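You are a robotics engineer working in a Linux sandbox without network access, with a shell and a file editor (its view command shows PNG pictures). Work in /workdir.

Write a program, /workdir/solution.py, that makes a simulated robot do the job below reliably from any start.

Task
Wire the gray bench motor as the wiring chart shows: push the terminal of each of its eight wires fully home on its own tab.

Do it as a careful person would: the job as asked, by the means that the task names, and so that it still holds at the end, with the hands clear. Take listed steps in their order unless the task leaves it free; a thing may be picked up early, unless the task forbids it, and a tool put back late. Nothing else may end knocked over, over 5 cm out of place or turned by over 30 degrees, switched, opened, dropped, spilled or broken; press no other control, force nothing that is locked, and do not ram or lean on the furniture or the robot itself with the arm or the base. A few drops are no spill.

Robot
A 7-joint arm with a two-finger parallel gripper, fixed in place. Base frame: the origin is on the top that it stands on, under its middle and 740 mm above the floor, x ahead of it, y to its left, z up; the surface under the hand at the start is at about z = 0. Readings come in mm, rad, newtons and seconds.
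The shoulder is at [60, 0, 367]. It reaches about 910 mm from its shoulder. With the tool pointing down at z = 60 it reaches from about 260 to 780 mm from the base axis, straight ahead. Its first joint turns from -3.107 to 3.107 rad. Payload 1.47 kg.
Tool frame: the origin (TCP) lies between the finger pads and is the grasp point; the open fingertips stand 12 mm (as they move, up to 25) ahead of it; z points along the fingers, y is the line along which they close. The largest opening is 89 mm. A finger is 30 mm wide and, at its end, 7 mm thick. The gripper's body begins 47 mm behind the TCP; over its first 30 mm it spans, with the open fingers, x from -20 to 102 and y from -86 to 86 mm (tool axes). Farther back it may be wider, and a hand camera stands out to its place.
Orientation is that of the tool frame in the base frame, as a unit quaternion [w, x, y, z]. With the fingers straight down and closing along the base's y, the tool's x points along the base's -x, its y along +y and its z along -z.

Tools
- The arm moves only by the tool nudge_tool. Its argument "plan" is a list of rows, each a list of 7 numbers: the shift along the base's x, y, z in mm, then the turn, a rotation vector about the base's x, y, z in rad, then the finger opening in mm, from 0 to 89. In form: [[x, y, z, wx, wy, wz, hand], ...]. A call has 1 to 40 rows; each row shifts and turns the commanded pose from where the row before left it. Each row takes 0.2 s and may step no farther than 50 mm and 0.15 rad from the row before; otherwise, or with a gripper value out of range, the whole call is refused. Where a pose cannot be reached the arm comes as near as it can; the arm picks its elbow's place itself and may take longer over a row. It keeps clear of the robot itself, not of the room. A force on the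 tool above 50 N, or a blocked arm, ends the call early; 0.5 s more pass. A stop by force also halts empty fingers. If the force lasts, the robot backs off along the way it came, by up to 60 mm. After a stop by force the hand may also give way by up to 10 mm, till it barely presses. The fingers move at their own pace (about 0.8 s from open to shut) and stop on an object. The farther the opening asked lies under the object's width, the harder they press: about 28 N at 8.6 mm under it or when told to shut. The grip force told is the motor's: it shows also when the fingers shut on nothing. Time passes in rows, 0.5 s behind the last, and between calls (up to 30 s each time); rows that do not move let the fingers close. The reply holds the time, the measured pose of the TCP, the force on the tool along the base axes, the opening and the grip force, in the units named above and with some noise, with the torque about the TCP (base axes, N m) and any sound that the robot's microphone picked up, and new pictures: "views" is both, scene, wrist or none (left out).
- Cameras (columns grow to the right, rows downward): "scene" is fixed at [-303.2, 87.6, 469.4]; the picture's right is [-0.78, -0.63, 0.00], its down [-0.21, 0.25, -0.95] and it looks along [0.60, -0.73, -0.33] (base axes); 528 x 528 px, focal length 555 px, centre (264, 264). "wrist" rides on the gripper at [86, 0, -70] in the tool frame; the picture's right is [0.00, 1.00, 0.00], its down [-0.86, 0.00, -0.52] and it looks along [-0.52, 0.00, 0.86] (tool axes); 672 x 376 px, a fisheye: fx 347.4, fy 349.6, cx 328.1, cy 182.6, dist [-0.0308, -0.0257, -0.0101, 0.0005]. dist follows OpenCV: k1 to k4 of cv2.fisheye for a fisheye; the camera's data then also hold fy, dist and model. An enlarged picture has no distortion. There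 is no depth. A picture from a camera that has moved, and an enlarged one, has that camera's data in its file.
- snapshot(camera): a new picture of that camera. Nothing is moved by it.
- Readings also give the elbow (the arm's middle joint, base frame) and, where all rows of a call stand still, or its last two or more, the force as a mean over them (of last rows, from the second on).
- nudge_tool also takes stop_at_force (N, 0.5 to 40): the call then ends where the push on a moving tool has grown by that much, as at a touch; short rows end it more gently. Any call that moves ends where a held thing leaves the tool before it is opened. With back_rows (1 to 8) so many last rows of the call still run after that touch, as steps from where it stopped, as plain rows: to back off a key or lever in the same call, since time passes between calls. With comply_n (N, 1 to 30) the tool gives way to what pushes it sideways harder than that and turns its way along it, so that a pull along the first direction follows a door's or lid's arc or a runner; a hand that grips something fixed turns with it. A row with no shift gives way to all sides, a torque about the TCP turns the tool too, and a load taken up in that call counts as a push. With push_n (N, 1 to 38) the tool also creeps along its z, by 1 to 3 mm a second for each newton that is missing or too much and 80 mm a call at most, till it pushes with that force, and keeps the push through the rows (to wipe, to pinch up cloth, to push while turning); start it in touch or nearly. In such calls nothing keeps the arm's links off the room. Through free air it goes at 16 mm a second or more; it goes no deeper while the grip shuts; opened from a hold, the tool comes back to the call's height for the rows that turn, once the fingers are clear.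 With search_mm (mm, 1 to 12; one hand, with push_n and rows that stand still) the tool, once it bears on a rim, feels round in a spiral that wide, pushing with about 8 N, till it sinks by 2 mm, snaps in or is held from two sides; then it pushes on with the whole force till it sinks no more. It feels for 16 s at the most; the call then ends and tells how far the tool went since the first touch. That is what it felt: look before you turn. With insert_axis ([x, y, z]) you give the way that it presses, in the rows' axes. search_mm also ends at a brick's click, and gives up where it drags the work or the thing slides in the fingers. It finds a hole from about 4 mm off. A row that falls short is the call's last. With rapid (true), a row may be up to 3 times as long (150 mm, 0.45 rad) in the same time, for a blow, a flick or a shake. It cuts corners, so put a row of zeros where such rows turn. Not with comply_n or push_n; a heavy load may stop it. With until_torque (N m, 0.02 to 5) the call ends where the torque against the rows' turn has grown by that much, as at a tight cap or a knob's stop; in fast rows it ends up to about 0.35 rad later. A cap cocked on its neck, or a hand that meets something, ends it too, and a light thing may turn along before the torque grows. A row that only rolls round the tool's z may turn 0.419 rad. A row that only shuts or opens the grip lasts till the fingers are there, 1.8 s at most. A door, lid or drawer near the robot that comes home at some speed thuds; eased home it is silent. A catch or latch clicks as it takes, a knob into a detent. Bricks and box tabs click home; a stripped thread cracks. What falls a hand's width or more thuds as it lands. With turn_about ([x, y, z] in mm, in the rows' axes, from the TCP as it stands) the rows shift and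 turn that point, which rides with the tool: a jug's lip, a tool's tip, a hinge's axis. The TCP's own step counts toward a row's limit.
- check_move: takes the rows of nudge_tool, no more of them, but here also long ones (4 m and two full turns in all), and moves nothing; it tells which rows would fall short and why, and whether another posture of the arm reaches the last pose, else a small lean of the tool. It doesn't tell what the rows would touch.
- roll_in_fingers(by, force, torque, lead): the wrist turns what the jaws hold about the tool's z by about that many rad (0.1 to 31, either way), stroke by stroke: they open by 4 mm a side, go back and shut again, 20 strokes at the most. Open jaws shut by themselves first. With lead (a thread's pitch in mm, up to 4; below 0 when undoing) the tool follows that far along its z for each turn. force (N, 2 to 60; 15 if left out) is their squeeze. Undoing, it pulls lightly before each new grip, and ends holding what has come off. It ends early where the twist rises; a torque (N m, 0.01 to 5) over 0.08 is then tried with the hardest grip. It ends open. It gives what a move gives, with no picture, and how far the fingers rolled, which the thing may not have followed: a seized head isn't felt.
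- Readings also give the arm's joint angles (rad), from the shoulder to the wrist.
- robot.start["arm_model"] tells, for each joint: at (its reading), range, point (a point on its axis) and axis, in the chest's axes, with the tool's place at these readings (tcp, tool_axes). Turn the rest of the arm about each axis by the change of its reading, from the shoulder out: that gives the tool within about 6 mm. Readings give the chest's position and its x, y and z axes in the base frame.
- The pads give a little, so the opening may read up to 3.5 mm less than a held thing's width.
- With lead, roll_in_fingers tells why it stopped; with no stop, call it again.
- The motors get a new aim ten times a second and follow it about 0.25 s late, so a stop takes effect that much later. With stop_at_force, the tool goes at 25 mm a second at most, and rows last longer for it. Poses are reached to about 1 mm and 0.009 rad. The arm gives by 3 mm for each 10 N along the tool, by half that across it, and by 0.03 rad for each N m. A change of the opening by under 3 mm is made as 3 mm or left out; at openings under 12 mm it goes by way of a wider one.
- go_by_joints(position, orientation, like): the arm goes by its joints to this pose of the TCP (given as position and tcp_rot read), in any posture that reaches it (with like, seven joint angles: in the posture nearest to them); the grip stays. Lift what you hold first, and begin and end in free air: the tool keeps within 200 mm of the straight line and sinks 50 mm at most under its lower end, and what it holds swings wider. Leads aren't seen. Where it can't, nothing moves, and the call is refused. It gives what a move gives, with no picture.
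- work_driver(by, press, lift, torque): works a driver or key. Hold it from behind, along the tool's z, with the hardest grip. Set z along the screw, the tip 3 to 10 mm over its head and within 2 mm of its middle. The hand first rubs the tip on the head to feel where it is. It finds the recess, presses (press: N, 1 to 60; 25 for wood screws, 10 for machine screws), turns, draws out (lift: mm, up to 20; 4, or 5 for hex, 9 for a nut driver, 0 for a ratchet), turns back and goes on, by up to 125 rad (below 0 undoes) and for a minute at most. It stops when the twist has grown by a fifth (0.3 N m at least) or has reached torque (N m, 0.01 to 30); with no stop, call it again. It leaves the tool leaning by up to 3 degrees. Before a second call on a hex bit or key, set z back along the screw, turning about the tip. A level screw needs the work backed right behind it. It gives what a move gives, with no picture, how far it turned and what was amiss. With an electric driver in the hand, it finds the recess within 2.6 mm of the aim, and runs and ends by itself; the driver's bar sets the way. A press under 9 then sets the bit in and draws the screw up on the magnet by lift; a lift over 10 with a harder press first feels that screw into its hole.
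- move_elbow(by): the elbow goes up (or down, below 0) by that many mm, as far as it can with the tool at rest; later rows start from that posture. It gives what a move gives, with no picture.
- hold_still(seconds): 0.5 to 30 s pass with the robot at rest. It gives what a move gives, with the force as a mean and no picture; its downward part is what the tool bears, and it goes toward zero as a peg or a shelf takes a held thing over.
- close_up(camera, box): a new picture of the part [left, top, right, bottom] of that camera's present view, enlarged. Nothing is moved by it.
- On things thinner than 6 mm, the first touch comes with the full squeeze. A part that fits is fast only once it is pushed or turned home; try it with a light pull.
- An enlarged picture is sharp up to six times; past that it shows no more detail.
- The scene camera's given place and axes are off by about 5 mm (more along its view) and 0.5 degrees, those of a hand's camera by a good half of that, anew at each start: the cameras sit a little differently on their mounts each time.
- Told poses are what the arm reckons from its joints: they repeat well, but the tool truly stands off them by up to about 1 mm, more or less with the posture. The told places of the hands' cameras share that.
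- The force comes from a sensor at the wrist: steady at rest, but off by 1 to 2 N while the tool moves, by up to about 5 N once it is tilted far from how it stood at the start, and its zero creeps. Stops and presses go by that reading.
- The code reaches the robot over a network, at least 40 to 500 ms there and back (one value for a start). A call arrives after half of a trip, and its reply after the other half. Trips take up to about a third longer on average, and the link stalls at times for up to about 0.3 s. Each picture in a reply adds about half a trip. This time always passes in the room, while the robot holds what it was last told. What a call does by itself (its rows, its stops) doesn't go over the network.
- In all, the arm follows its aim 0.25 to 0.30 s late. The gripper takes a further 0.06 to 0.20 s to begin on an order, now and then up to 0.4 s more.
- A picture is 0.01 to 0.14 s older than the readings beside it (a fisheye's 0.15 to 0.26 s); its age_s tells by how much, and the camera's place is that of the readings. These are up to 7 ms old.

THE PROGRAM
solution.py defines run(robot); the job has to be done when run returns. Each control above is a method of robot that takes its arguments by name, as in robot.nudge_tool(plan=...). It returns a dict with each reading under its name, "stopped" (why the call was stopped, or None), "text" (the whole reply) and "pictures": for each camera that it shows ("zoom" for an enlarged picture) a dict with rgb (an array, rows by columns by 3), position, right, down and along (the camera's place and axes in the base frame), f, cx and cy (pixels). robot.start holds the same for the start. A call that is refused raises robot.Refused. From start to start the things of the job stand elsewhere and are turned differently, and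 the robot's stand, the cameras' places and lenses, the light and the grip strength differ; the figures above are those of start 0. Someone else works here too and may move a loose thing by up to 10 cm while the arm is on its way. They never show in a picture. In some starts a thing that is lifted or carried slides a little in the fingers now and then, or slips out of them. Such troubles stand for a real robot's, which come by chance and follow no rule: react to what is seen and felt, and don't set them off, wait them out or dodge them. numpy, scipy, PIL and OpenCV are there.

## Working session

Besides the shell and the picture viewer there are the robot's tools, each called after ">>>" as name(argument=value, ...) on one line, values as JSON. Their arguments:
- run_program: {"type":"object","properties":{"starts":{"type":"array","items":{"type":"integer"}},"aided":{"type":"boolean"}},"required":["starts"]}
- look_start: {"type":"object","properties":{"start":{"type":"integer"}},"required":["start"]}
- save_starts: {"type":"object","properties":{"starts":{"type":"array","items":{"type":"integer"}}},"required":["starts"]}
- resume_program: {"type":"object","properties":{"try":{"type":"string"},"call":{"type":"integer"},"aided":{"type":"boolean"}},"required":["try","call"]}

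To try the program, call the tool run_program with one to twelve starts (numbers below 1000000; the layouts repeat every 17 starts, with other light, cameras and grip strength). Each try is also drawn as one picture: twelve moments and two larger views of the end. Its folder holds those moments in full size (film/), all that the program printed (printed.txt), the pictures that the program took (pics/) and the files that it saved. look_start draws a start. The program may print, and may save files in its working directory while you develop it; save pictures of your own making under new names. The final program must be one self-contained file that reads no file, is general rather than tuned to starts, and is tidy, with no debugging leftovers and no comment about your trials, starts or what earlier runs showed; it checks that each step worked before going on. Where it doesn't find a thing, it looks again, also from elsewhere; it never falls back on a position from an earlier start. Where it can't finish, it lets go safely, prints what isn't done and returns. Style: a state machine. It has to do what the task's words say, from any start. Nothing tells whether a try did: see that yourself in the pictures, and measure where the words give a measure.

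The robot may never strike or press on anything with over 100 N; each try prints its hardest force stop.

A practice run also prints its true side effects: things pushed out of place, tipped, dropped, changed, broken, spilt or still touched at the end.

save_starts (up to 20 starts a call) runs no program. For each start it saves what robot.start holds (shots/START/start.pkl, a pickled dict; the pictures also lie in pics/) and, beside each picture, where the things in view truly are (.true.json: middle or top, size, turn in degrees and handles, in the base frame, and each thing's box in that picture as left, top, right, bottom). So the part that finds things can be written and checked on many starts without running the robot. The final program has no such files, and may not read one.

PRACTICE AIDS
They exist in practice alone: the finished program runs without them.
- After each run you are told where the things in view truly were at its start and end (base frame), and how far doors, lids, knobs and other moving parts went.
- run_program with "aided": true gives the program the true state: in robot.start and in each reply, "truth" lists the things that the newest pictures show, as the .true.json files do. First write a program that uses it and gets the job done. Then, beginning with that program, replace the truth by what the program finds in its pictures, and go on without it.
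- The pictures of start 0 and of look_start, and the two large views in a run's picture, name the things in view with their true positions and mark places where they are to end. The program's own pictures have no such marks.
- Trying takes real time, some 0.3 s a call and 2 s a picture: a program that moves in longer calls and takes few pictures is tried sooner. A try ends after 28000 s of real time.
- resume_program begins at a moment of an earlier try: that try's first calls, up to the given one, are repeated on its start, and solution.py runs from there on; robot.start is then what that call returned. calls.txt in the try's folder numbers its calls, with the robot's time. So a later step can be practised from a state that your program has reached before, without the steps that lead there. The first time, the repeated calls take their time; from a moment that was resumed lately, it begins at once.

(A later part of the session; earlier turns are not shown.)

```bash
cd /workdir; cat src/10_model.py src/60_arm.py
```

```text
"""Wires the bench motor: every spade terminal goes onto the tab that the chart gives for its colour.

Lengths are in mm and angles in degrees unless a name says otherwise. Once the motor is found, all
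places are in the motor frame: its origin is on the table under the middle of the lower row of tabs,
x points into the motor, y to the left and z up.
"""
import contextlib
import itertools
from collections import Counter
from dataclasses import dataclass
from functools import lru_cache

import cv2
import numpy as np
from scipy import ndimage
from scipy.optimize import least_squares
from scipy.spatial import cKDTree
from scipy.spatial.transform import Rotation


# ---------------------------------------------------------------- geometry

class Pose:
    """A rigid transform."""

    def __init__(self, p=(0, 0, 0), R=None):
        self.p = np.array(p, float)
        self.R = np.eye(3) if R is None else np.array(R, float)

    def __call__(self, points):
        return np.asarray(points, float) @ self.R.T + self.p

    def __matmul__(self, other):
        return Pose(self(other.p), self.R @ other.R)

    def inverse(self):
        return Pose(-self.p @ self.R, self.R.T)

    def shifted(self, by):
        return Pose(self.p + by, self.R)

    def at_height(self, z):
        return Pose([self.p[0], self.p[1], z], self.R)

    def varied(self, change):
        """This pose after a shift and a rotation vector (rad), both in its own axes."""
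        return self @ Pose(change[:3], Rotation.from_rotvec(change[3:6]).as_matrix())


def turn(axis, angle):
    return Rotation.from_euler(axis, angle, degrees=True).as_matrix()


def turn_between(start, end):
    return Rotation.from_matrix(end @ start.T).as_rotvec()


def bearing(vector):
    return float(np.degrees(np.arctan2(vector[1], vector[0])))


def wrapped(angle, around=0.0):
    return (angle - around + 180) % 360 - 180 + around


def unit(vector):
    return vector / (np.linalg.norm(vector, axis=-1, keepdims=True) + 1e-12)


def facing(yaw, tilt=0.0):
    """Tool axes with the fingers down and the camera looking along yaw; tilt swings the tips ahead."""
    return turn('z', yaw) @ turn('y', -tilt) @ np.diag([-1.0, 1.0, -1.0])


def corners(box):
    """The corners of a box (x0, x1, y0, y1, z0, z1)."""
    return np.array(list(itertools.product(box[0:2], box[2:4], box[4:6])), float)


def lattice(box, step):
    """Points that fill a box, at most one step apart."""
    spans = [np.linspace(low, high, int(np.ceil((high - low) / step)) + 1) for low, high in np.reshape(box, (3, 2))]
    return np.stack(np.meshgrid(*spans), -1).reshape(-1, 3)


# ---------------------------------------------------------------- the shapes of motor, terminal and hand

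# Feet of the tabs in the chart's order: the lower row from the left, then the upper row from the left.
TABS = np.array([[0, 45, 56], [0, 15, 56], [0, -15, 56], [0, -45, 56],
                 [0, 58, 98], [0, 28, 98], [0, -2, 98], [0, -34, 98]], float)
TAB_NAMES = ['START', 'COM', 'RUN', 'CAP', 'LINE', 'NEUT', 'LINK', 'GND']
TAB_MIDDLES = TABS + [-2.5, 0, 0]
TAB_PLATE = corners((0, 0.05, -5.75, 5.75, -3.6, 3.6))
TAB_BLADE = np.vstack([corners((-8.1, 0, -3.05, 3.05, -0.45, 0.45)), corners((-9.55, -9.5, -2, 2, -0.25, 0.25))])
TAB_STRAP = corners((0, 0.05, 0, 30, -1.7, 1.7)) + TABS[6]
MOTOR_BOXES = [(5, 170, -105, 105, 25, 132), (25, 170, -125, 125, 0, 165), (-1, 6, -62, 72, 43, 125)]

# A terminal's frame lies at its middle, with x toward its mouth and y across its width.
HALF_LENGTH, HALF_WIDTH, HALF_HEIGHT = 13.5, 5.3, 3.3
SLEEVE = corners((-2.5, HALF_LENGTH, -HALF_WIDTH, HALF_WIDTH, -HALF_HEIGHT, HALF_HEIGHT))
BARREL = np.array([turn('x', angle) @ [x, 3.2, 0] for x in (-HALF_LENGTH, -2.5) for angle in range(0, 360, 30)])


def fingertip(opening):
    """How far the fingertips stand ahead of the TCP; they swing on links of 55 mm."""
    return float(np.sqrt(55 ** 2 - (opening / 2 - 8.5) ** 2) - 29.8)


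def hand_boxes(opening):
    """The hand as boxes in the tool frame; the first two are the finger plates."""
    half, tip = opening / 2, fingertip(opening)
    one_side = [(15, half, half + 7, tip - 37, tip),
                (7.5, half + 7, half + 14, tip - 37, tip - 5),
                (14, half + 1, half + 17, -47, tip - 35),
                (8, half + 17, half + 27, -47, tip - 39),
                (8, half + 27, half + 39, -47, tip - 48),
                (8, half + 27, 46 + 0.9 * half, -70, tip - 57)]
    boxes = [(-x, x, *sorted((side * y0, side * y1)), z0, z1)
             for x, y0, y1, z0, z1 in one_side for side in (1, -1)]
    body = [(-22, 22, -43, 43, -77, -47), (-14, 14, -51, 51, -110, -47), (-30, 30, -37, 37, -240, -77),
            (-42, 42, -22, 22, -240, -77), (-22, 22, -48, 48, -240, -110), (-55, -30, -15, 15, -120, -81)]
    camera = [(69, 103, -22, 22, -96, -61), (34, 85, -6, 6, -140, -85)]
    return np.array(boxes + body + camera)


# ---------------------------------------------------------------- cameras

class View:
    """A picture with the pose of its camera and, for the wrist camera, of the hand in front of it."""

    def __init__(self, picture, camera, tool=None, opening=None):
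        self.picture, self.camera, self.tool, self.opening = picture, camera, tool, opening
        self.rgb = picture['rgb']
        self.height, self.width = self.rgb.shape[:2]

    def project(self, points, camera=None):
        lens = self.picture
        x, y, z = np.moveaxis((camera or self.camera).inverse()(points), -1, 0)
        if lens.get('model') == 'fisheye':
            radius = np.hypot(x, y) + 1e-9
            scale = self._distorted(np.arctan2(radius, z)) / radius
        else:
            scale = 1 / np.maximum(z, 1.0)
        return np.stack([lens['cx'] + lens['f'] * x * scale,
                         lens['cy'] + lens.get('fy', lens['f']) * y * scale], -1)

    def _distorted(self, angle):
        return angle * np.polyval([*self.picture['dist'][::-1], 1], angle ** 2)

    def rays(self, pixels):
        lens = self.picture
        flat = (np.asarray(pixels, float) - [lens['cx'], lens['cy']]) / [lens['f'], lens.get('fy', lens['f'])]
        ahead = np.ones(flat.shape[:-1])
        if lens.get('model') == 'fisheye':
            radius, angles = np.linalg.norm(flat, axis=-1) + 1e-9, np.linspace(0, 1.25, 200)
            ahead = radius / np.tan(np.interp(radius, self._distorted(angles), angles))
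        return unit(np.concatenate([flat, ahead[..., None]], -1)) @ self.camera.R.T

    def on_level(self, pixels, z):
        """Where the pixels' rays come down to the height z."""
        rays = self.rays(pixels)
        return self.camera.p + rays * ((z - self.camera.p[2]) / np.minimum(rays[..., 2:], -1e-3))

    def scale(self, point):
        """Pixels for each mm at a point."""
        return self.picture['f'] / max(self.camera.inverse()(point)[2], 1.0)

    def covered(self, solids, margin=0):
        """The mask of the pixels that these convex solids cover."""
        mask = np.zeros((self.height, self.width), np.uint8)
        for solid in solids:
            pixels = np.clip(self.project(solid) - 0.5, -1e5, 1e5)
            cv2.fillConvexPoly(mask, cv2.convexHull(np.round(pixels * 8).astype(np.int32)), 1, shift=3)
        return cv2.dilate(mask, disc(margin)) > 0

    def hand(self):
        """The parts of the hand that stand in the picture."""
        return [self.tool(corners(box)) for box in hand_boxes(self.opening)[:13]]


def disc(radius):
    size = 2 * int(round(radius)) + 1
    return cv2.getStructuringElement(cv2.MORPH_ELLIPSE, (size, size))


def sample(image, pixels, outside=0.0):
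    """Values of an image between its pixels, whose middles lie at half numbers."""
    return ndimage.map_coordinates(np.asarray(image, np.float32), [pixels[..., 1] - 0.5, pixels[..., 0] - 0.5],
                                   order=1, cval=outside)


def outline(view, solids, hidden=(), gap=3.0):
    """Points on the seen outline of a union of convex solids, and the outline's normals in the picture."""
    shapes = []
    for solid in [*solids, *hidden]:
        pixels = view.project(solid)
        ring = cv2.convexHull(pixels.astype(np.float32), returnPoints=False)[:, 0]
        sides = np.roll(pixels[ring], -1, 0) - pixels[ring]
        normals = unit(sides[:, ::-1] * [1, -1])
        normals *= np.sign(((pixels[ring] - pixels.mean(0)) * normals).sum())
        shapes.append((solid[ring], np.linalg.norm(sides, axis=1), normals, (normals * pixels[ring]).sum(1)))
    points, directions, owners = [], [], []
    for index, (ring, lengths, normals, _) in enumerate(shapes[:len(solids)]):
        for start, end, length, normal in zip(ring, np.roll(ring, -1, 0), lengths, normals):
            count = min(int(length / gap), 60)
            points += [start + (end - start) * (k + 1) / (count + 1) for k in range(count)]
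            directions += [normal] * count
            owners += [index] * count
    points, directions = np.reshape(points, (-1, 3)), np.reshape(directions, (-1, 2))
    pixels = view.project(points)
    seen = ((pixels > 4) & (pixels < [view.width - 4, view.height - 4])).all(1)
    for index, (_, _, normals, offsets) in enumerate(shapes):
        margin = 1.5 if index < len(solids) else 4.0
        seen &= ((pixels @ normals.T - offsets).max(1) > margin) | (np.array(owners) == index)
    return points[seen], directions[seen]


def falling_edges(image, pixels, normals, reach):
    """The steepest fall of a grey image, or change of a coloured one, along each normal: its pixel and slope."""
    steps = np.arange(-reach - 1, reach + 1.01, 0.5)
    lines = pixels[:, None] + steps[None, :, None] * normals[:, None]
    profiles = [sample(channel, lines) for channel in cv2.split(image)]
    falls = -2 * ndimage.gaussian_filter1d(profiles, 1.5, axis=2, order=1, mode='nearest')
    fall = falls[0] if len(falls) == 1 else np.linalg.norm(falls, axis=0)
    rows, best = np.arange(len(pixels)), fall[:, 1:-1].argmax(1) + 1
    before, peak, after = fall[rows, best - 1], fall[rows, best], fall[rows, best + 1]
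    fraction = np.clip((after - before) / np.maximum(2 * (2 * peak - before - after), 1e-9), -1, 1)
    return pixels + (steps[best] + 0.5 * fraction)[:, None] * normals, peak


def edge_misses(view, camera, points, normals, pixels):
    """How far the points lie outside the edges found for them."""
    return ((view.project(points, camera) - pixels) * normals).sum(1)


def softened(misses, size):
    """Residuals for a least-squares fit in which misses far above this size count for little."""
    return misses / (1 + (misses / size) ** 2) ** 0.35


def peaks(image, radius, floor, count):
    """The pixels of the strongest local maxima."""
    rows, columns = np.nonzero((image >= cv2.dilate(image, disc(radius))) & (image > floor))
    order = np.argsort(-image[rows, columns])[:count]
    return np.stack([columns[order], rows[order]], 1) + 0.5


# ---------------------------------------------------------------- the arm

SHOULDER = np.array([60.0, 0.0, 367.0])


class Blocked(Exception):
    """A move through free air did not arrive."""


class Arm:
    """The robot's controls and readings in a frame of choice."""

    def __init__(self, robot):
        self.robot, self.reading = robot, robot.start
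        self.frame, self.mount = Pose(), np.zeros(6)
        self.opening = 89.0
        self.lens = robot.snapshot(camera='wrist')['pictures']['wrist']
        self.eye = self.pose.inverse() @ self.told_camera(self.lens)
        self.eye_readings = [self.eye.p]

    # -- readings

    @staticmethod
    def told_camera(picture):
        return Pose(picture['position'], Rotation.from_matrix(
            np.stack([picture['right'], picture['down'], picture['along']], 1)).as_matrix())

    @property
    def pose(self):
        told = Pose(self.reading['position'], Rotation.from_quat(np.roll(self.reading['tcp_rot'], -1)).as_matrix())
        return self.frame.inverse() @ told

    @property
    def force(self):
        return np.asarray(self.reading.get('mean force', self.reading['ft_force'])) @ self.frame.R

    @property
    def width(self):
        return self.reading['width']

    def is_at(self, target):
        return (np.linalg.norm(self.pose.p - target.p) < 4
                and np.linalg.norm(turn_between(self.pose.R, target.R)) < 0.06)

    def twist(self, pose):
        """About the angle that the last joint has with the tool at this pose."""
        placed = self.frame @ pose
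        return wrapped(180 + bearing(placed.p - SHOULDER) - bearing(-placed.R[:, 0]))

    # -- moves

    def path(self, targets, pace, turn_pace=0.13):
        """Poses from the present one along straight lines through the targets, at most these paces (mm, rad) apart."""
        poses, twist = [self.pose], np.degrees(self.reading['joint angles'][-1])
        for target in targets:
            start = poses[-1]
            swing = wrapped(bearing(target.R[:, 0]) - bearing(start.R[:, 0]), twist - self.twist(target))
            twist = self.twist(target)
            lean = turn_between(start.R, turn('z', -swing) @ target.R)
            angle = abs(np.radians(swing)) + np.linalg.norm(lean)
            count = int(max(np.linalg.norm(target.p - start.p) / pace, angle / turn_pace)) + 1
            poses += [Pose(start.p + (target.p - start.p) * share,
                           turn('z', swing * share) @ Rotation.from_rotvec(lean * share).as_matrix() @ start.R)
                      for share in np.arange(1, count + 1) / count]
        return poses

    def rows(self, poses):
        return [np.r_[self.frame.R @ (b.p - a.p), self.frame.R @ turn_between(a.R, b.R), self.opening].tolist()
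                for a, b in zip(poses, poses[1:])]

    def reaches(self, *targets):
        """Whether the joints would let the tool go through these poses."""
        reply = self.robot.check_move(plan=self.rows(self.path(targets, 150, 0.6)))
        if 'would fall short' in reply: note('unreachable', targets[-1].p, reply['text'][:170])  #DEV
        return 'would fall short' not in reply

    def within_reach(self, pose):
        """This pose or, where it is out of reach, one nearer to the shoulder."""
        inward = self.frame.inverse()(SHOULDER) - pose.p
        poses = (pose.shifted(share * inward) for share in (0, 0.05, 0.1, 0.2, 0.3))
        return next((pose for pose in poses if self.reaches(pose)), self.pose)

    def first_in_reach(self, tools):
        """The first of these poses to which the hand can come down and from which it can leave, or None."""
        barred = []
        for tool in tools:
            if all(np.linalg.norm(tool.p - other.p) + 300 * np.linalg.norm(turn_between(tool.R, other.R)) > 20
                   for other in barred):
                low, high = way_out(tool)
                if self.reaches(high, low, tool, low, high):
                    return tool
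                barred.append(tool)
            if len(barred) > 12:
                break
        return None

    def follow(self, poses, **options):
        """Steps the commanded pose as from the first pose through the others; returns why it stopped."""
        rows = self.rows(poses)
        for first in range(0, len(rows), 40):
            self.reading = self.robot.nudge_tool(plan=rows[first:first + 40], **options)
            if self.reading['stopped'] or 'out of reach' in self.reading['text']:
                break
        return self.reading['stopped']

    def move(self, *targets, opening=None, careful=False):
        """Goes through free air; a careful move is slow, and ends where the hand meets something or is held back."""
        self.opening = self.opening if opening is None else float(opening)
        pace, options = (5.0, {'stop_at_force': 6}) if careful else (30.0, {})
        for _ in range(3):
            stopped = self.follow(self.path(targets, pace), **options)
            if stopped:
                raise Blocked(stopped)
            if self.is_at(targets[-1]):
                return
            self.rest()
            note('short', self.pose.p, targets[-1].p)  #DEV
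            nearest = int(np.argmin([np.linalg.norm(target.p - self.pose.p) for target in targets]))
            targets = targets[nearest:]
        raise Blocked('the arm fell short of its aim')

    def feel(self, target, force, pace=4.0):
        """Goes slowly toward the target; returns whether it met something on the way."""
        return bool(self.follow(self.path([target], pace), stop_at_force=force))

    def nudge(self, shift, pace=2.0, rotation=(0, 0, 0)):
        """Shifts and turns (rad) the commanded pose, also while the tool bears on something."""
        count = int(max(np.linalg.norm(shift) / pace, np.linalg.norm(rotation) / 0.1)) + 1
        return self.follow([Pose().varied(np.r_[shift, rotation] * k / count) for k in range(count + 1)])

    def grip(self, opening):
        self.opening = min(opening, 89.0)
        self.nudge((0, 0, 0))

    def rest(self):
        self.reading = self.robot.hold_still(seconds=0.5)

    def raise_elbow(self):
        """Undoes the sideways drift of the elbow, which uses up the range of the joints. Needs free air."""
        joints = self.reading['joint angles']
        if abs(joints[2]) > 0.45:
            placed = self.frame @ self.pose
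            like = [np.radians(bearing(placed.p - SHOULDER)), joints[1], 0, joints[3], 0, joints[5],
                    np.radians(self.twist(self.pose))]
            with contextlib.suppress(self.robot.Refused):
                self.reading = self.robot.go_by_joints(position=placed.p.tolist(), like=np.array(like).tolist(),
                                                       orientation=list(self.reading['tcp_rot']))
            note('elbow', joints, self.reading['joint angles'], self.pose.p)  #DEV

    # -- pictures

    def view(self, picture):
        camera = self.frame.inverse() @ self.told_camera(picture).varied(self.mount)
        return View(picture, camera, self.pose, self.width)

    def as_told(self, view):
        """The view in the base frame, without the correction of the camera's mount."""
        camera = self.frame @ view.camera @ Pose().varied(self.mount).inverse()
        return View(view.picture, camera, self.frame @ view.tool, view.opening)

    def look(self, points):
        """An enlarged wrist picture that holds these points, taken with the arm at rest."""
        self.rest()
        return self.zoom(self.pose.inverse()(points))

    def zoom(self, points):
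        """An enlarged wrist picture that holds these points of the tool frame."""
        whole = View(self.lens, self.eye.varied(self.mount))
        pixels, size = whole.project(points), np.array([whole.width, whole.height])
        half = np.clip(np.ptp(pixels, axis=0).max() / 2, 45, 200)
        middle = np.clip((pixels.min(0) + pixels.max(0)) / 2, [half, 30], size - [half, 30])
        reach = np.minimum(half, np.minimum(middle, size - middle))
        box = [int(value) for value in (*(middle - reach), *(middle + reach))]
        picture = self.robot.close_up(camera='wrist', box=box)['pictures']['zoom']
        # The places of camera and tool are each told with noise of their own, though the two are one body.
        camera, tool = self.frame.inverse() @ self.told_camera(picture), self.pose
        self.eye_readings.append(tool.inverse()(camera.p))
        gap = camera.p - tool(np.mean(self.eye_readings, axis=0))
        return View(picture, camera.shifted(-gap / 2).varied(self.mount), tool.shifted(gap / 2), self.width)

    def look_from(self, pose, points):
        self.move(self.within_reach(pose), opening=89.0)
        return self.look(points)
```

```bash
cd /workdir; cat src/40_terminals.py; cat dev/build.sh dev/ed.py dev/inject.py; ls dev runs
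```

```text
# ---------------------------------------------------------------- finding terminals and wires

class Contours:
    """The edges in one view, whatever their colours."""

    def __init__(self, view, near):
        self.view, self.scale = view, view.scale(near)
        self.figure = 1.6 * np.log(cv2.GaussianBlur(view.rgb.astype(np.float32), (0, 0), 1.2) + 25)

    def edges(self, pose, reach):
        """The terminal's outline in its own frame, its normals, and where and how sharply the picture has it."""
        points, normals = outline(self.view, [pose(SLEEVE), pose(BARREL)], self.view.hand(), 0.6 * self.scale)
        pixels, slope = falling_edges(self.figure, self.view.project(points), normals, reach * self.scale)
        return pose.inverse()(points), normals / self.scale, pixels, slope > 0.035

    def agreement(self, pose):
        """The share of the terminal's outline that is in the picture."""
        points, _, pixels, sharp = self.edges(pose, 1.0)
        close = np.linalg.norm(self.view.project(pose(points)) - pixels, axis=1) < 1.0 + 0.3 * self.scale
        return (close & sharp).sum() / max(len(close), 40)


class Silhouette(Contours):
    """The pixels of one colour in one view."""

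    def __init__(self, view, near, palette, tab):
        super().__init__(view, near)
        own, foreign = palette.masks(view, tab, self.scale)
        self.mask = cv2.GaussianBlur(own.astype(np.float32), (0, 0), 1.0)
        self.foreign = cv2.morphologyEx(foreign, cv2.MORPH_OPEN, disc(0.7 * self.scale))
        # The shaded sides of a dark thing show no colour, so its outline is taken from the brightness.
        self.figure = view.rgb[..., 1].astype(np.float32) / -90 if tab in palette.dark else self.mask

    def edges(self, pose, reach):
        """The outline as far as no other wire hides it."""
        edges = super().edges(pose, reach)
        shown = sample(self.foreign, self.view.project(pose(edges[0]))) < 0.5
        return [part[shown] for part in edges]

    def agreement(self, pose):
        """The share of the terminal's outline that is in the picture, times the share that has its colour."""
        inside = pose([[x, y, 0] for x in (1, 4, 7, 10) for y in (-2, 2)] + [[x, 0, 0] for x in (-8, -5)])
        colour = sample(np.maximum(self.mask, 0.6 * self.foreign), self.view.project(inside))
        return super().agreement(pose) * colour.mean()


# How far a fit may go from its guess: shifts, then turns (rad), along the terminal's own axes.
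ANY_POSE = np.array([20, 20, 20, 1.0, 1.0, 1.0])
LYING_POSE = np.array([20, 20, 0.02, 0.002, 0.002, 1.0])
RAISED_POSE = np.array([20, 20, 0.05, 0.02, 0.05, 1.0])
SEATED_POSE = np.array([3, 1, 1, 0.02, 0.2, 0.2])


def fit_terminal(silhouettes, guess, spread, reaches=(3.0, 2.0, 1.2, 0.8)):
    """The pose near the guess that fits the silhouettes best, and how well it agrees with them (0 to 1)."""
    unknowns, spread = np.zeros(7), np.r_[spread, 0.7]
    for reach in reaches:
        edges = [silhouette.edges(guess.varied(unknowns), reach) for silhouette in silhouettes]

        def residuals(values):
            back = guess.varied(values).inverse()
            misses = [edge_misses(seen.view, back @ seen.view.camera, *edge)[sharp] + values[6] / seen.scale
                      for seen, (*edge, sharp) in zip(silhouettes, edges)]
            return np.r_[softened(np.concatenate(misses), reach / 4), 0.5 * values / spread]
        unknowns = least_squares(residuals, unknowns, x_scale=[1, 1, 1, 0.1, 0.1, 0.1, 1], max_nfev=12).x
    pose = guess.varied(unknowns)
    return pose, float(np.mean([silhouette.agreement(pose) for silhouette in silhouettes]))


def lying(place, heading):
    """The pose of a terminal flat on the table."""
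    return Pose([place[0], place[1], HALF_HEIGHT], turn('z', heading))


def attitude(terminal):
    """A terminal's heading, the rise of its mouth, and its roll; upside down is as good as upright."""
    heading, dip, roll = Rotation.from_matrix(terminal.R).as_euler('ZYX', degrees=True)
    return heading, -dip, wrapped(2 * roll) / 2


def is_flat(terminal):
    """Whether a fitted pose differs from lying flat by no more than the fit's noise."""
    _, rise, roll = attitude(terminal)
    return abs(rise) < 4.5 and abs(roll) < 12 and terminal.p[2] < HALF_HEIGHT + 2.6


class Survey:
    """What lies on a stretch of bench: the places that have one colour in all of several views."""

    STEP = 2.0
    # Points that a terminal with the start of its wire covers, and points beside it that stay free.
    COVERED = [[x, y, 0] for x in (0, 5, 11) for y in (-3.5, 3.5)] + [[x, 0, 0] for x in range(-21, -2, 3)]
    FREE = [[x, y, 0] for x in (-12, -8) for y in (-6.5, 6.5)] + [[x, y, 0] for x in (18, 21) for y in (-3, 0, 3)]

    def __init__(self, views, palette, region):
        self.views, self.palette = views, palette
        spans = [np.arange(low, high, self.STEP) for low, high in zip(region[0], [*region[-1][:2], 106])]
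        self.grid = np.stack(np.meshgrid(*spans, indexing='ij'), -1) + self.STEP / 2
        colours, sightings = np.full(self.grid.shape[:3], 255, np.uint8), 0
        for view in views:
            masks = [palette.masks(view, tab, view.scale(region.mean(0)))[0] for tab in range(len(TABS))]
            bits = sum(cv2.dilate(mask, disc(1)) << tab for tab, mask in enumerate(masks))
            bits[view.covered(view.hand() + [corners(box) for box in MOTOR_BOXES], 6)] = 255
            pixels = np.clip(view.project(self.grid) + 1, 0, [view.width + 1, view.height + 1]).astype(int)
            bits = np.pad(bits, 1, constant_values=255)[pixels[..., 1], pixels[..., 0]]
            colours, sightings = colours & bits, sightings + (bits != 255)
        self.filled = [((colours >> tab) & 1 == 1) & (sightings >= 2) for tab in range(len(TABS))]
        self.points = [self.grid[filled] for filled in self.filled]

    def narrow(self, view):
        """Drops the places that a further view shows to be empty."""
        shown = (self.palette.labels(view) != Palette.TABLE) | view.covered(view.hand(), 6)
        self.points = [points[sample(shown, view.project(points), 1.0) > 0] for points in self.points]

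    def terminal(self, tab):
        """The pose of the loose terminal of this tab's colour, or None, and how well the pictures agree with it."""
        bulk = ndimage.uniform_filter(self.filled[tab].astype(np.float32), (5, 5, 3))
        best, best_agreement = None, 0.0
        for _ in range(4):
            if bulk.max() < 0.5:
                break
            thickest = self.grid[np.unravel_index(bulk.argmax(), bulk.shape)]
            lump = np.linalg.norm(self.grid - thickest, axis=-1) < 12
            sleeve = self.grid[lump & (bulk > 0.85 * bulk.max())].mean(0)
            bulk[lump] = 0
            silhouettes = [Silhouette(view, sleeve, self.palette, tab) for view in self.views]
            for guess, spread, handicap in self._guesses(silhouettes, sleeve):
                pose, agreement = fit_terminal(silhouettes, guess, spread)
                if 0.35 < agreement < 0.6:
                    pose, agreement = max((fit_terminal(silhouettes, pose @ Pose([slide, 0, 0]), spread)
                                           for slide in (-3.5, 0, 3.5)), key=lambda fit: fit[1])
                handicap += 0.001 * abs(attitude(pose)[2])
                if agreement > max(0.4 + handicap / 3, best_agreement + handicap):
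                    best, best_agreement = pose, agreement - handicap
                if best_agreement > 0.72:
                    return best, best_agreement
        return best, best_agreement

    def _guesses(self, silhouettes, sleeve):
        """Rough poses of a terminal whose sleeve is about here, each with the freedom and handicap of its fit."""
        def likeliest(places, pitches):
            turns = [turn('z', heading) @ turn('y', pitch) for heading in range(0, 360, 10) for pitch in pitches]
            poses = [Pose(place, R) @ Pose([-5, 0, 0]) for place in places for R in turns]
            points = np.array([pose(self.COVERED + self.FREE) for pose in poses])
            shown = sum(sample(silhouette.mask, silhouette.view.project(points)) for silhouette in silhouettes)
            return poses[int(np.argmax(shown @ np.r_[np.ones(len(self.COVERED)), -np.ones(len(self.FREE))]))]

        if sleeve[2] < 10:
            yield likeliest(lattice((-6, 6, -6, 6, 0, 0), 3) + [*sleeve[:2], HALF_HEIGHT], [0]), LYING_POSE, 0.0
        raised = likeliest(lattice((-3, 3, -3, 3, 0, 0), 3) + sleeve, [0, -25, 25, 50, 75])
        for roll in (0, 60, -60):
            yield raised @ Pose(R=turn('x', roll)), ANY_POSE, 0.2

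    def refine(self, tab, terminal, view):
        """A terminal's pose from a further, closer view, or None if it is no longer there."""
        silhouettes = [Silhouette(seen, terminal.p, self.palette, tab) for seen in (*self.views, view)]
        free, free_overall = fit_terminal(silhouettes, terminal, ANY_POSE)
        flat, flat_overall = fit_terminal(silhouettes, lying(free.p, attitude(free)[0]), LYING_POSE)
        pose, agreement = fit_terminal(silhouettes[-1:], flat, LYING_POSE)
        raised, raised_agreement = fit_terminal(silhouettes[-1:], free, RAISED_POSE)
        note('close look', pose.p, np.round(attitude(pose)[0], 1), pose.p - terminal.p, np.round([agreement, flat_overall], 2), 'free', raised.p, np.round(attitude(raised)), np.round([raised_agreement, free_overall], 2))  #DEV
        if not is_flat(free) and raised_agreement + free_overall / 2 > agreement + flat_overall / 2 + 0.03:
            pose, agreement = raised, raised_agreement
        return pose if agreement > 0.4 else None


def cross_edges(from_behind):
    """Four points on each of the edges that run across a terminal, as far as they are seen from this end."""
    def line(x, z, places=(-4, -1.5, 1.5, 4)):
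        return [[x, y, z] for y in places]

    def rim(*angles):
        return [turn('x', angle) @ [-HALF_LENGTH, 0, 3.2] for angle in angles]
    edges = [line(HALF_LENGTH, HALF_HEIGHT), line(2.5, HALF_HEIGHT), rim(-45, -30, 30, 45)]
    if from_behind:
        return edges + [line(-2.5, -3.1, (-4.2, -3.7, 3.7, 4.2)), rim(130, 145, 215, 230)]
    return edges + [line(HALF_LENGTH, -HALF_HEIGHT), line(-2.1, HALF_HEIGHT)]


def apparent_size(view, terminal):
    """How many times as wide a terminal's barrel looks as it would at this pose."""
    contours = Contours(view, terminal.p)
    flanks = view.project(terminal([[[x, y, 0] for x in np.linspace(-12.5, -8, 12)] for y in (-3.14, 3.14)]))
    across = flanks[1] - flanks[0]
    right, left = (falling_edges(contours.figure, flank, unit(across), 0.8 * contours.scale)[0] for flank in flanks)
    return np.median(np.linalg.norm(left - right, axis=1) / np.linalg.norm(across, axis=1))


def measure_hold(view, hold):
    """How a terminal that should be at this pose in the tool frame really sits there, or None if it is not seen.

    Between the flat pads it can only slide and swivel about the place where they pinch it.
    """
    guess = view.tool @ hold
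    scale = view.scale(guess.p)
    slopes = ndimage.gaussian_filter(np.log(view.rgb + 20.0), (0.15 * scale, 0.15 * scale, 0), order=(1, 0, 0))
    sharpness = np.linalg.norm(slopes, axis=2) * scale
    sharpness = sharpness ** 2 / (sharpness ** 2 + 0.3 ** 2)
    marks = np.reshape(cross_edges(guess.inverse()(view.camera.p)[0] < 0), (-1, 3))
    plain = lattice((4.5, 12, -3, 3, HALF_HEIGHT, HALF_HEIGHT), 1.5)
    slides, fits = lattice((-8, 8, 0, 0, -2, 2), 0.25) * [1, 1, 2], []
    squared = -round(attitude(hold)[2])
    for pitch, roll in itertools.product(range(-40, 41, 2), {0, -5, 5, -10, 10, squared, squared // 2}):
        swivel = Pose([-1, 0, 0], turn('x', roll) @ turn('y', pitch)) @ Pose([1, 0, 0])
        shown, stray = (sample(sharpness, view.project(guess(swivel(points) + slides[:, None]))).mean(1)
                        for points in (marks, plain))
        scores = shown - 0.5 * stray - abs(slides) @ [0.01, 0, 0.05] - 0.004 * (abs(pitch) + abs(roll))
        fits.append((scores.max(), shown[scores.argmax()], swivel.shifted(slides[scores.argmax()])))
    _, agreement, change = max(fits, key=lambda fit: fit[0])
    note('agreement', round(agreement, 2), change.p, np.round(attitude(change)[1:]))  #DEV
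    found = hold @ change
    backward, sight = found.p[0] - hold.p[0], found.p - view.tool.inverse()(view.camera.p)
    if backward > 1.2:
        # A slide toward the fingertips looks like one backward, except that it makes the terminal look smaller.
        farther = 1 / apparent_size(view, view.tool @ found) - 1
        found = found.shifted(sight * np.clip(farther, 0, backward / -sight[0]))
    return found if agreement > 0.52 else None


def measure_seat(views, home):
    """The pose of a terminal that should sit at home on its tab, or None if it is not there."""
    contours = [Contours(view, home.p) for view in views]
    mouth, best, best_agreement = Pose([HALF_LENGTH, 0, 0]), None, 0.42
    for yaw, pitch in itertools.product((0, -9, 9), repeat=2):
        for out in (0, 2.5, 5):
            guess = home @ mouth @ Pose([-out, 0, 0], turn('z', yaw) @ turn('y', pitch)) @ mouth.inverse()
            pose, agreement = fit_terminal(contours, guess, SEATED_POSE, (1.5, 1.0, 0.6))
            if agreement > best_agreement + 0.02:
                best, best_agreement = pose, agreement
        if best_agreement > 0.7:
            break
    note('seat', home.p, best and (best.p - home.p, np.round(attitude(best), 1)), round(best_agreement, 2))  #DEV
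    return best


#!/bin/bash
# build.sh dev [extra.py] | final
cd /workdir
if [ "$1" = final ]; then cat src/*.py | grep -v '#DEV' > solution.py; else cat src/*.py dev/devtail.py $2 > solution.py; fi
python -m py_compile solution.py && wc -l solution.py
def sub(p,a,b):
    import glob
    p=glob.glob('/workdir/src/'+p+'*')[0]; s=open(p).read(); assert s.count(a)==1,(p,a,s.count(a)); open(p,'w').write(s.replace(a,b))
def DEVMAIN(j):
    global measure_seat
    rng=np.random.default_rng(int(abs(j.arm.pose.p[0]*10)))
    mode=int(rng.integers(3)); mode=globals().get('MODE',mode)
    note('inject mode',mode)
    if mode==0:
        ms=measure_seat; bad=Counter({int(rng.integers(4)):2,int(rng.integers(4,8)):2,int(rng.integers(8)):1})
        def fake(views,home):
            tab=int(np.argmin(np.linalg.norm(TABS-home.p,axis=1))); p=ms(views,home)
            if bad[tab]>j.reseats[tab] and p: p=p.shifted([-2,0,0])
            return p
        measure_seat=fake
    else:
        drops=Counter(rng.choice(8,4,replace=False).tolist()); carry=Job.carry
        def carry_(self):
            if drops[self.tab]:
                drops[self.tab]-=1; arm,home=self.arm,self.home
                P=arm.path([arm.pose @ Pose([0, 0, arm.pose.p[2] - home.p[2] - 28]), home.shifted([-48, 0, 28]), home.shifted([-28, 0, 20]), home.shifted([-21, 0, 0])],5)
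                arm.follow(P[:int(rng.uniform(.25,1.05)*len(P))+1],stop_at_force=6)
                arm.grip(15.0); arm.rest(); arm.grip(0.0)
                raise Blocked(f'INJECTED drop at {arm.pose.p.round()} w{arm.width}')
            return carry(self)
        carry_.__name__='carry'; Job.carry=carry_
    Job.run(j)
dev:
70_job_v2.txt
base.py
build.sh
cal0.npy
cal0.py
cal1.py
cal2.py
cal3.py
col.py
colstat.py
cov.py
crop.py
cu.py
dbg.py
devtail.py
e1.py
e_common.py
ed.py
exp.py
eye.py
fit0.py
geo.py
hd.py
hd2.py
hd3.py
hd4.py
hf.py
hold_cache.pkl
hs.py
inject.py
lb.py
len.py
lg.sh
lib.py
mont.py
pl.py
ps.py
ro.py
se.py
show.py
sm.py
src_024
src_026
sv.py
sv2.py
t1.py
tr.py
vw.py
wr.py

runs:
002_start10
003_start0
004_start0
005_start0
006_start0
007_start0
008_start0
009_start0
010_start0
011_start0
012_start0
013_start15
014_start10
014_start14
014_start2
014_start4
014_start6
014_start9
015_start1
015_start10
015_start11
015_start15
015_start2
015_start3
015_start6
015_start9
016_start0
016_start10
016_start15
016_start4
016_start6
016_start9
017_start6
018_start7
019_start0
019_start10
019_start15
019_start2
019_start6
019_start9
020_start10
021_start0
022_start0
023_start0
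023_start10
023_start4
023_start9
024_start18
024_start19
024_start20
024_start21
024_start22
024_start24
024_start25
024_start28
024_start29
024_start30
024_start31
024_start33
026_start25
026_start28
026_start33
026_start34
026_start35
026_start36
026_start40
026_start43
026_start44
026_start45
026_start49
026_start50
027_start51
027_start54
027_start55
027_start56
027_start58
027_start63
027_start64
027_start65
```

```bash
cd /workdir; cat dev/devtail.py; cat dev/cov.py; cat dev/sm.py; python dev/sm.py '027_start55' | cut -c1-220
```

```text
# ---- development wrapper
import pickle as _pk, traceback as _tb, time as _tm
_LOG = open('log.txt', 'w', buffering=1)
_ST = dict(n=0, job=None, calls=0)
np.set_printoptions(suppress=True, precision=2, linewidth=200)
def note(*a):
    j = _ST['job']
    print(f"[{j.arm.reading['time_s'] if j else 0:.0f}s c{_ST['calls']}]", *a, file=_LOG)
class _Rec:
    def __init__(s, r): s._r = r; s.start = r.start; s.Refused = r.Refused; s.truth = r.start.get('truth')
    def __getattr__(s, k):
        f = getattr(s._r, k)
        def g(**kw):
            o = f(**kw); _ST['calls'] += 1
            if o.get('truth') and o.get('pictures'): s.truth = o['truth']
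            if k == 'nudge_tool' and _ST['job']:
                a = _ST['job'].arm; a.reading = o; P = a.pose
                print(f"   c{_ST['calls']} n{len(kw['plan'])} w{kw['plan'][-1][6]:.0f}", P.p.round(1), f"yaw{bearing(-P.R[:,0]):.1f} tilt{np.degrees(np.arcsin(-P.R[2,0])):.1f}", 'F', a.force.round(1), o['width'], o['grip_force'], "j%.1f,%.1f,%.1f,%.1f"%tuple(o['joint angles'][k] for k in (2,4,5,6)), o.get('heard') or '', (o['stopped'] or '')[:70], file=_LOG)
            return o
        return g
_view = Arm.zoom
def _rview(self, points):
    v = _view(self, points); _ST['n'] += 1; picture = v.picture
    _pk.dump(dict(picture=picture, camera=(v.camera.p, v.camera.R), tool=(v.tool.p, v.tool.R), opening=v.opening, frame=(self.frame.p, self.frame.R), mount=self.mount, truth=self.robot.truth), open(f"v{_ST['n']:03d}.pkl", 'wb'))
    note('view', _ST['n'])
    return v
Arm.zoom = _rview
def run(robot):
    j = Job(_Rec(robot)); _ST['job'] = j
    try:
        (DEVMAIN if 'DEVMAIN' in globals() else Job.run)(j)
    except Exception:
        note(_tb.format_exc()); print(_tb.format_exc()[-600:])
    note('END cpu', _tm.process_time())
_NAMES='yellow brown red orange black white blue green'.split()
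def dev_truth(j, view):
    t=[t for t in (j.robot.truth or []) if t['name']==_NAMES[j.tab]+' spade terminal']
    if not t: return None
    return 'TRUE', (j.arm.frame @ view.tool).inverse()(t[0]['centre']), t[0]['tilt']
def dev_look(j):
    v=j.arm.look(j.arm.pose(corners((-32, 25, -40, 40, 15, 28)))); note('devlook', dev_truth(j, v))
def dev_grasp(g):
    return g and (g.kind, round(g.cost), float(g.opening), g.hold.p.round(1).tolist(), g.tool.R[:2, 2].round(2).tolist())
import sys,time; sys.path.insert(0,'/workdir/dev')
from lib import *
def best(term,pts):
    G=sorted([*side_grasps(term,(18.,25.5,-4.),(-32,-22,-12,12,22,32)),*end_grasps(term)],key=lambda g:g.cost)
    return next((g for g in G if clearance(g.tool,g.opening,pts)>=CLEARANCE),None)
pts=obstacles([seat(t) for t in range(7)])
for name,T in dict(r51=(-40,-33,3.3,10,0,0),y51=(-47,55,3.3,25,0,0),g54=(-40,-31,13,10,-38,-21),o56=(-35,-25,16,40,-34,22),w65=(-29,18,11,-12,-20,23)).items():
    t0=time.time(); g=best(Pose(T[:3],turn('z',T[3])@turn('y',-T[4])@turn('x',T[5])),pts)
    print(name,g and (g.kind,round(g.cost),g.hold.p,g.tool.R[:,2]),round(time.time()-t0,1))
for h in (0,20,40,60,90,130,180):
    print(h,[(lambda g: g and g.kind[0]+str(round(g.cost)))(best(lying((x,-20),h),pts)) for x in (-25,-35,-45,-55)])
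import sys,re,glob
# one line per attempt
for run in sys.argv[1:]:
  for f in sorted(glob.glob(f'/workdir/runs/{run}/log.txt')):
    print('#',f.split('/')[-2]); cur=None; out=[]; v=0
    for l in open(f):
        m=re.match(r'\[(\d+)s c(\d+)\] (.*)',l)
        if not m:
            if 'pop' in l or 'thud' in l: cur.append('HEARD:'+('pop' if 'pop' in l else 'thud'))
            if 'Error' in l: out.append([l.strip()])
            continue
        t=re.sub(r'\s+',' ',m.group(3)); n=[float(x) for x in re.findall(r'-?\d+\.?\d*',t)]
        if t.startswith('view'): v=int(n[0])
        elif t.startswith(('== approach','== reseat','== inspect','== find_motor')): cur=[f'c{m.group(2)} v{v+1} '+(t[3:] if 'approach' not in t else 't'+t[-1])]; out.append(cur)
        elif t.startswith('replan'): cur.append(('plug ' if 'True' in t else 'move ')+('None' if 'None' in t else f"{'ends' if 'ends' in t else 's'}{n[1]:.0f} w{n[2]:.0f} x{n[3]:.0f}"+(f' lean{n[6]},{n[7]}' if abs(n[6])+abs(n[7])>.02 else '')))
        elif t.startswith('close look') and n[7]<0.7: cur.append(f'look{n[7]}/{n[-2]}')
        elif t.startswith('sweep'): cur.append(f'sweep{n[0]:.0f},{n[1]:.0f}')
        elif t.startswith('down') and abs(n[2])>0.8: cur.append(f'down{n[2]}')
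        elif t.startswith('rest'): cur.append(f'rest{n[0]:.0f},{n[1]:.0f}')
        elif t.startswith('agreement') and (n[0]<.7 or abs(n[1])>1.5 or abs(n[4])>3 or abs(n[5])>3): cur.append(f'hold{n[0]} x{n[1]} p{n[4]:.0f} r{n[5]:.0f}')
        elif t.startswith('pushed'): cur.append(('snap' if 'True' in t else 'NOSNAP')+f'{n[0]:.1f},{n[1]:.1f},{n[2]:.1f}'+(f' pull{n[3]}/{n[4]}' if n[3]<3 or n[4]>.6 else ''))
        elif t.startswith('seat'): cur.append(f'[{n[3]:.1f} {n[6]:.0f} {n[7]:.0f} {n[-1]}]' if 'None' not in t else '[None]')
        elif t.startswith(('BLOCKED','END','short','shifted')): cur.append(t[:60]+(f' {m.group(1)}s' if t[0]=='E' else ''))
        elif t.startswith('unreach') and cur[-1]!='U': cur.append('U')
        elif t.startswith('elbow'): cur.append('E')
    for c in out: print(' '.join(c))
# 027_start55
c1 v1 find_motor None E E
c61 v15 t5 move s5 w17 x4 rest-124,36
c92 v19 t2 move ends99 w35 x10 lean0.5,0.03 rest-46,-42
c121 v23 t2 look0.58/0.95 plug s69 w21 x-12 lean0.06,0.11 NOSNAP2.8,-1.4,-0.1 pull3.2/1.0 hold0.57 x0.95 p-18 r0 NOSNAP8.2,-1.3,-2.4 pull3.2/0.7 hold0.52 x-5.26 p-6 r0 rest-58,-54
c193 v31 t2 plug s41 w19 x-12 lean0.03,0.08 down2.21
c221 v35 t2 plug s150 w14 x-12 lean0.05,0.04 down1.91 hold0.82 x-0.0 p-2 r-5 snap-0.2,0.1,0.8 E
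c267 v41 t3 plug s13 w17 x-12 sweep-12,0 snap0.1,-0.3,0.5 E
c318 v48 t1 plug s1 w17 x-12 snap0.7,-0.0,0.1
c364 v54 t0 plug s0 w17 x-12 snap-0.1,-0.3,-0.1
c397 v57 inspect 0 [0.4 -0 1 0.94] [-0.1 1 2 0.84] [0.5 -0 2 0.91] [0.5 0 0 0.96]
c409 v60 reseat 1 NOSNAP0.1,-0.2,-1.1
c429 v60 inspect 1 [0.5 0 2 0.95] [-0.1 1 -0 0.84] [-0.1 -0 2 0.94] [0.5 -0 -0 0.96]
c441 v63 reseat 1 HEARD:pop hold0.95 x3.49 p-8 r0 snap3.7,-0.1,-1.2
c467 v65 inspect 1 [0.5 -0 1 0.95] [0.0 0 1 0.9] [0.5 -0 2 0.91] [0.7 0 -0 0.95] E
c493 v71 t5 plug s7 w17 x8 lean-0.12,0.17 hold0.81 x0.5 p-0 r10 NOSNAP5.5,-0.2,0.6 hold0.76 x-7.75 p-0 r-5 rest-136,30
c549 v78 t5 look0.63/0.69 plug s9 w17 x8 lean-0.26,0.27 E
c578 v82 t5 look0.67/0.82 plug s106 w17 x8 lean-0.19,0.22 down-0.82 hold0.49 x0.5 p2 r0 rest-136,30
c612 v87 t5 look0.69/0.95 plug s5 w17 x8 lean0.33,0.03 down-1.12 hold0.72 x1.0 p-0 r-5 BLOCKED stopped in row 16: the force on the tool changed by  rest-136,30
c647 v92 t5 look0.58/0.97 plug s12 w17 x8 lean0.26,-0.03 down-1.01 BLOCKED stopped in row 17: the force on the tool changed by  rest-136,24 E
c683 v97 t5 plug s12 w17 x8 lean0.24,-0.01 down-0.86 BLOCKED stopped in row 17: the force on the tool changed by  rest-136,30
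c718 v102 t5 look0.68/0.97 plug s14 w17 x8 lean0.26,0.01 down-0.81 BLOCKED stopped in row 18: the force on the tool changed by  rest-130,30
c753 v107 t5 plug s2 w17 x8 lean0.19,0.02 hold0.82 x1.5 p-0 r5 BLOCKED stopped in row 21: the force on the tool changed by  rest-130,30 E
c789 v112 t5 plug s5 w17 x8 down1.94 hold0.77 x0.25 p2 r5 hold0.78 x0.25 p-0 r5 NOSNAP5.5,-0.4,-0.8 hold0.85 x3.08 p-34 r-6 NOSNAP3.2,1.2,-1.1 pull2.0/2.8 hold0.4 x-0.26 p6 r0 rest-124,30 U E
c858 v120 t5 plug s41 w17 x8 down1.85 snap-1.3,-0.0,-0.2
c902 v126 t4 plug s1 w17 x8 snap-0.8,-0.0,-1.0
c946 v132 t6 plug s1 w17 x-8 snap0.9,0.1,-0.3 E
c992 v138 t7 plug s1 w17 x8 snap-0.7,0.1,-0.7
c1024 v141 inspect 7 [0.1 -0 1 0.89] [-0.3 0 0 0.88] [-0.3 -0 -0 0.87] [0.2 -1 2 0.82] [-0.3 -0 -0 0.85] [0.1 0 -1 0.89] [0.1 -0 -1 0.89] [-0.3 -0 -1 0.89]
c1036 v144 reseat 4 NOSNAP-0.0,-0.2,-0.0
c1054 v144 inspect 4 [0.2 -1 1 0.9] [-0.3 -0 0 0.84] [-0.3 0 -0 0.8] [0.4 -0 2 0.81] [-0.2 -1 0 0.81] [-0.0 0 0 0.85] [0.2 -1 1 0.87] [-0.2 -1 0 0.84]
c1066 v147 reseat 5 NOSNAP0.1,-0.1,-1.0
c1084 v147 inspect 5 [0.3 -0 2 0.9] [-0.2 0 -0 0.84] [-0.2 -0 -0 0.83] [0.3 -1 2 0.82] [-0.2 -0 0 0.82] [0.2 0 1 0.9] [0.3 -0 -1 0.9] [-0.2 -0 -1 0.86]
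c1096 v150 reseat 5 HEARD:pop hold0.96 x2.5 p-2 r0 snap1.8,-0.1,-1.1
c1120 v152 inspect 5 [0.4 -0 1 0.89] [-0.2 0 0 0.87] [-0.2 -0 1 0.86] [0.4 -1 1 0.79] [-0.1 -0 0 0.84] [0.3 -0 1 0.92] [0.3 -0 -1 0.89] [-0.1 -0 -1 0.87] END cpu 361.953591019 1974s
```

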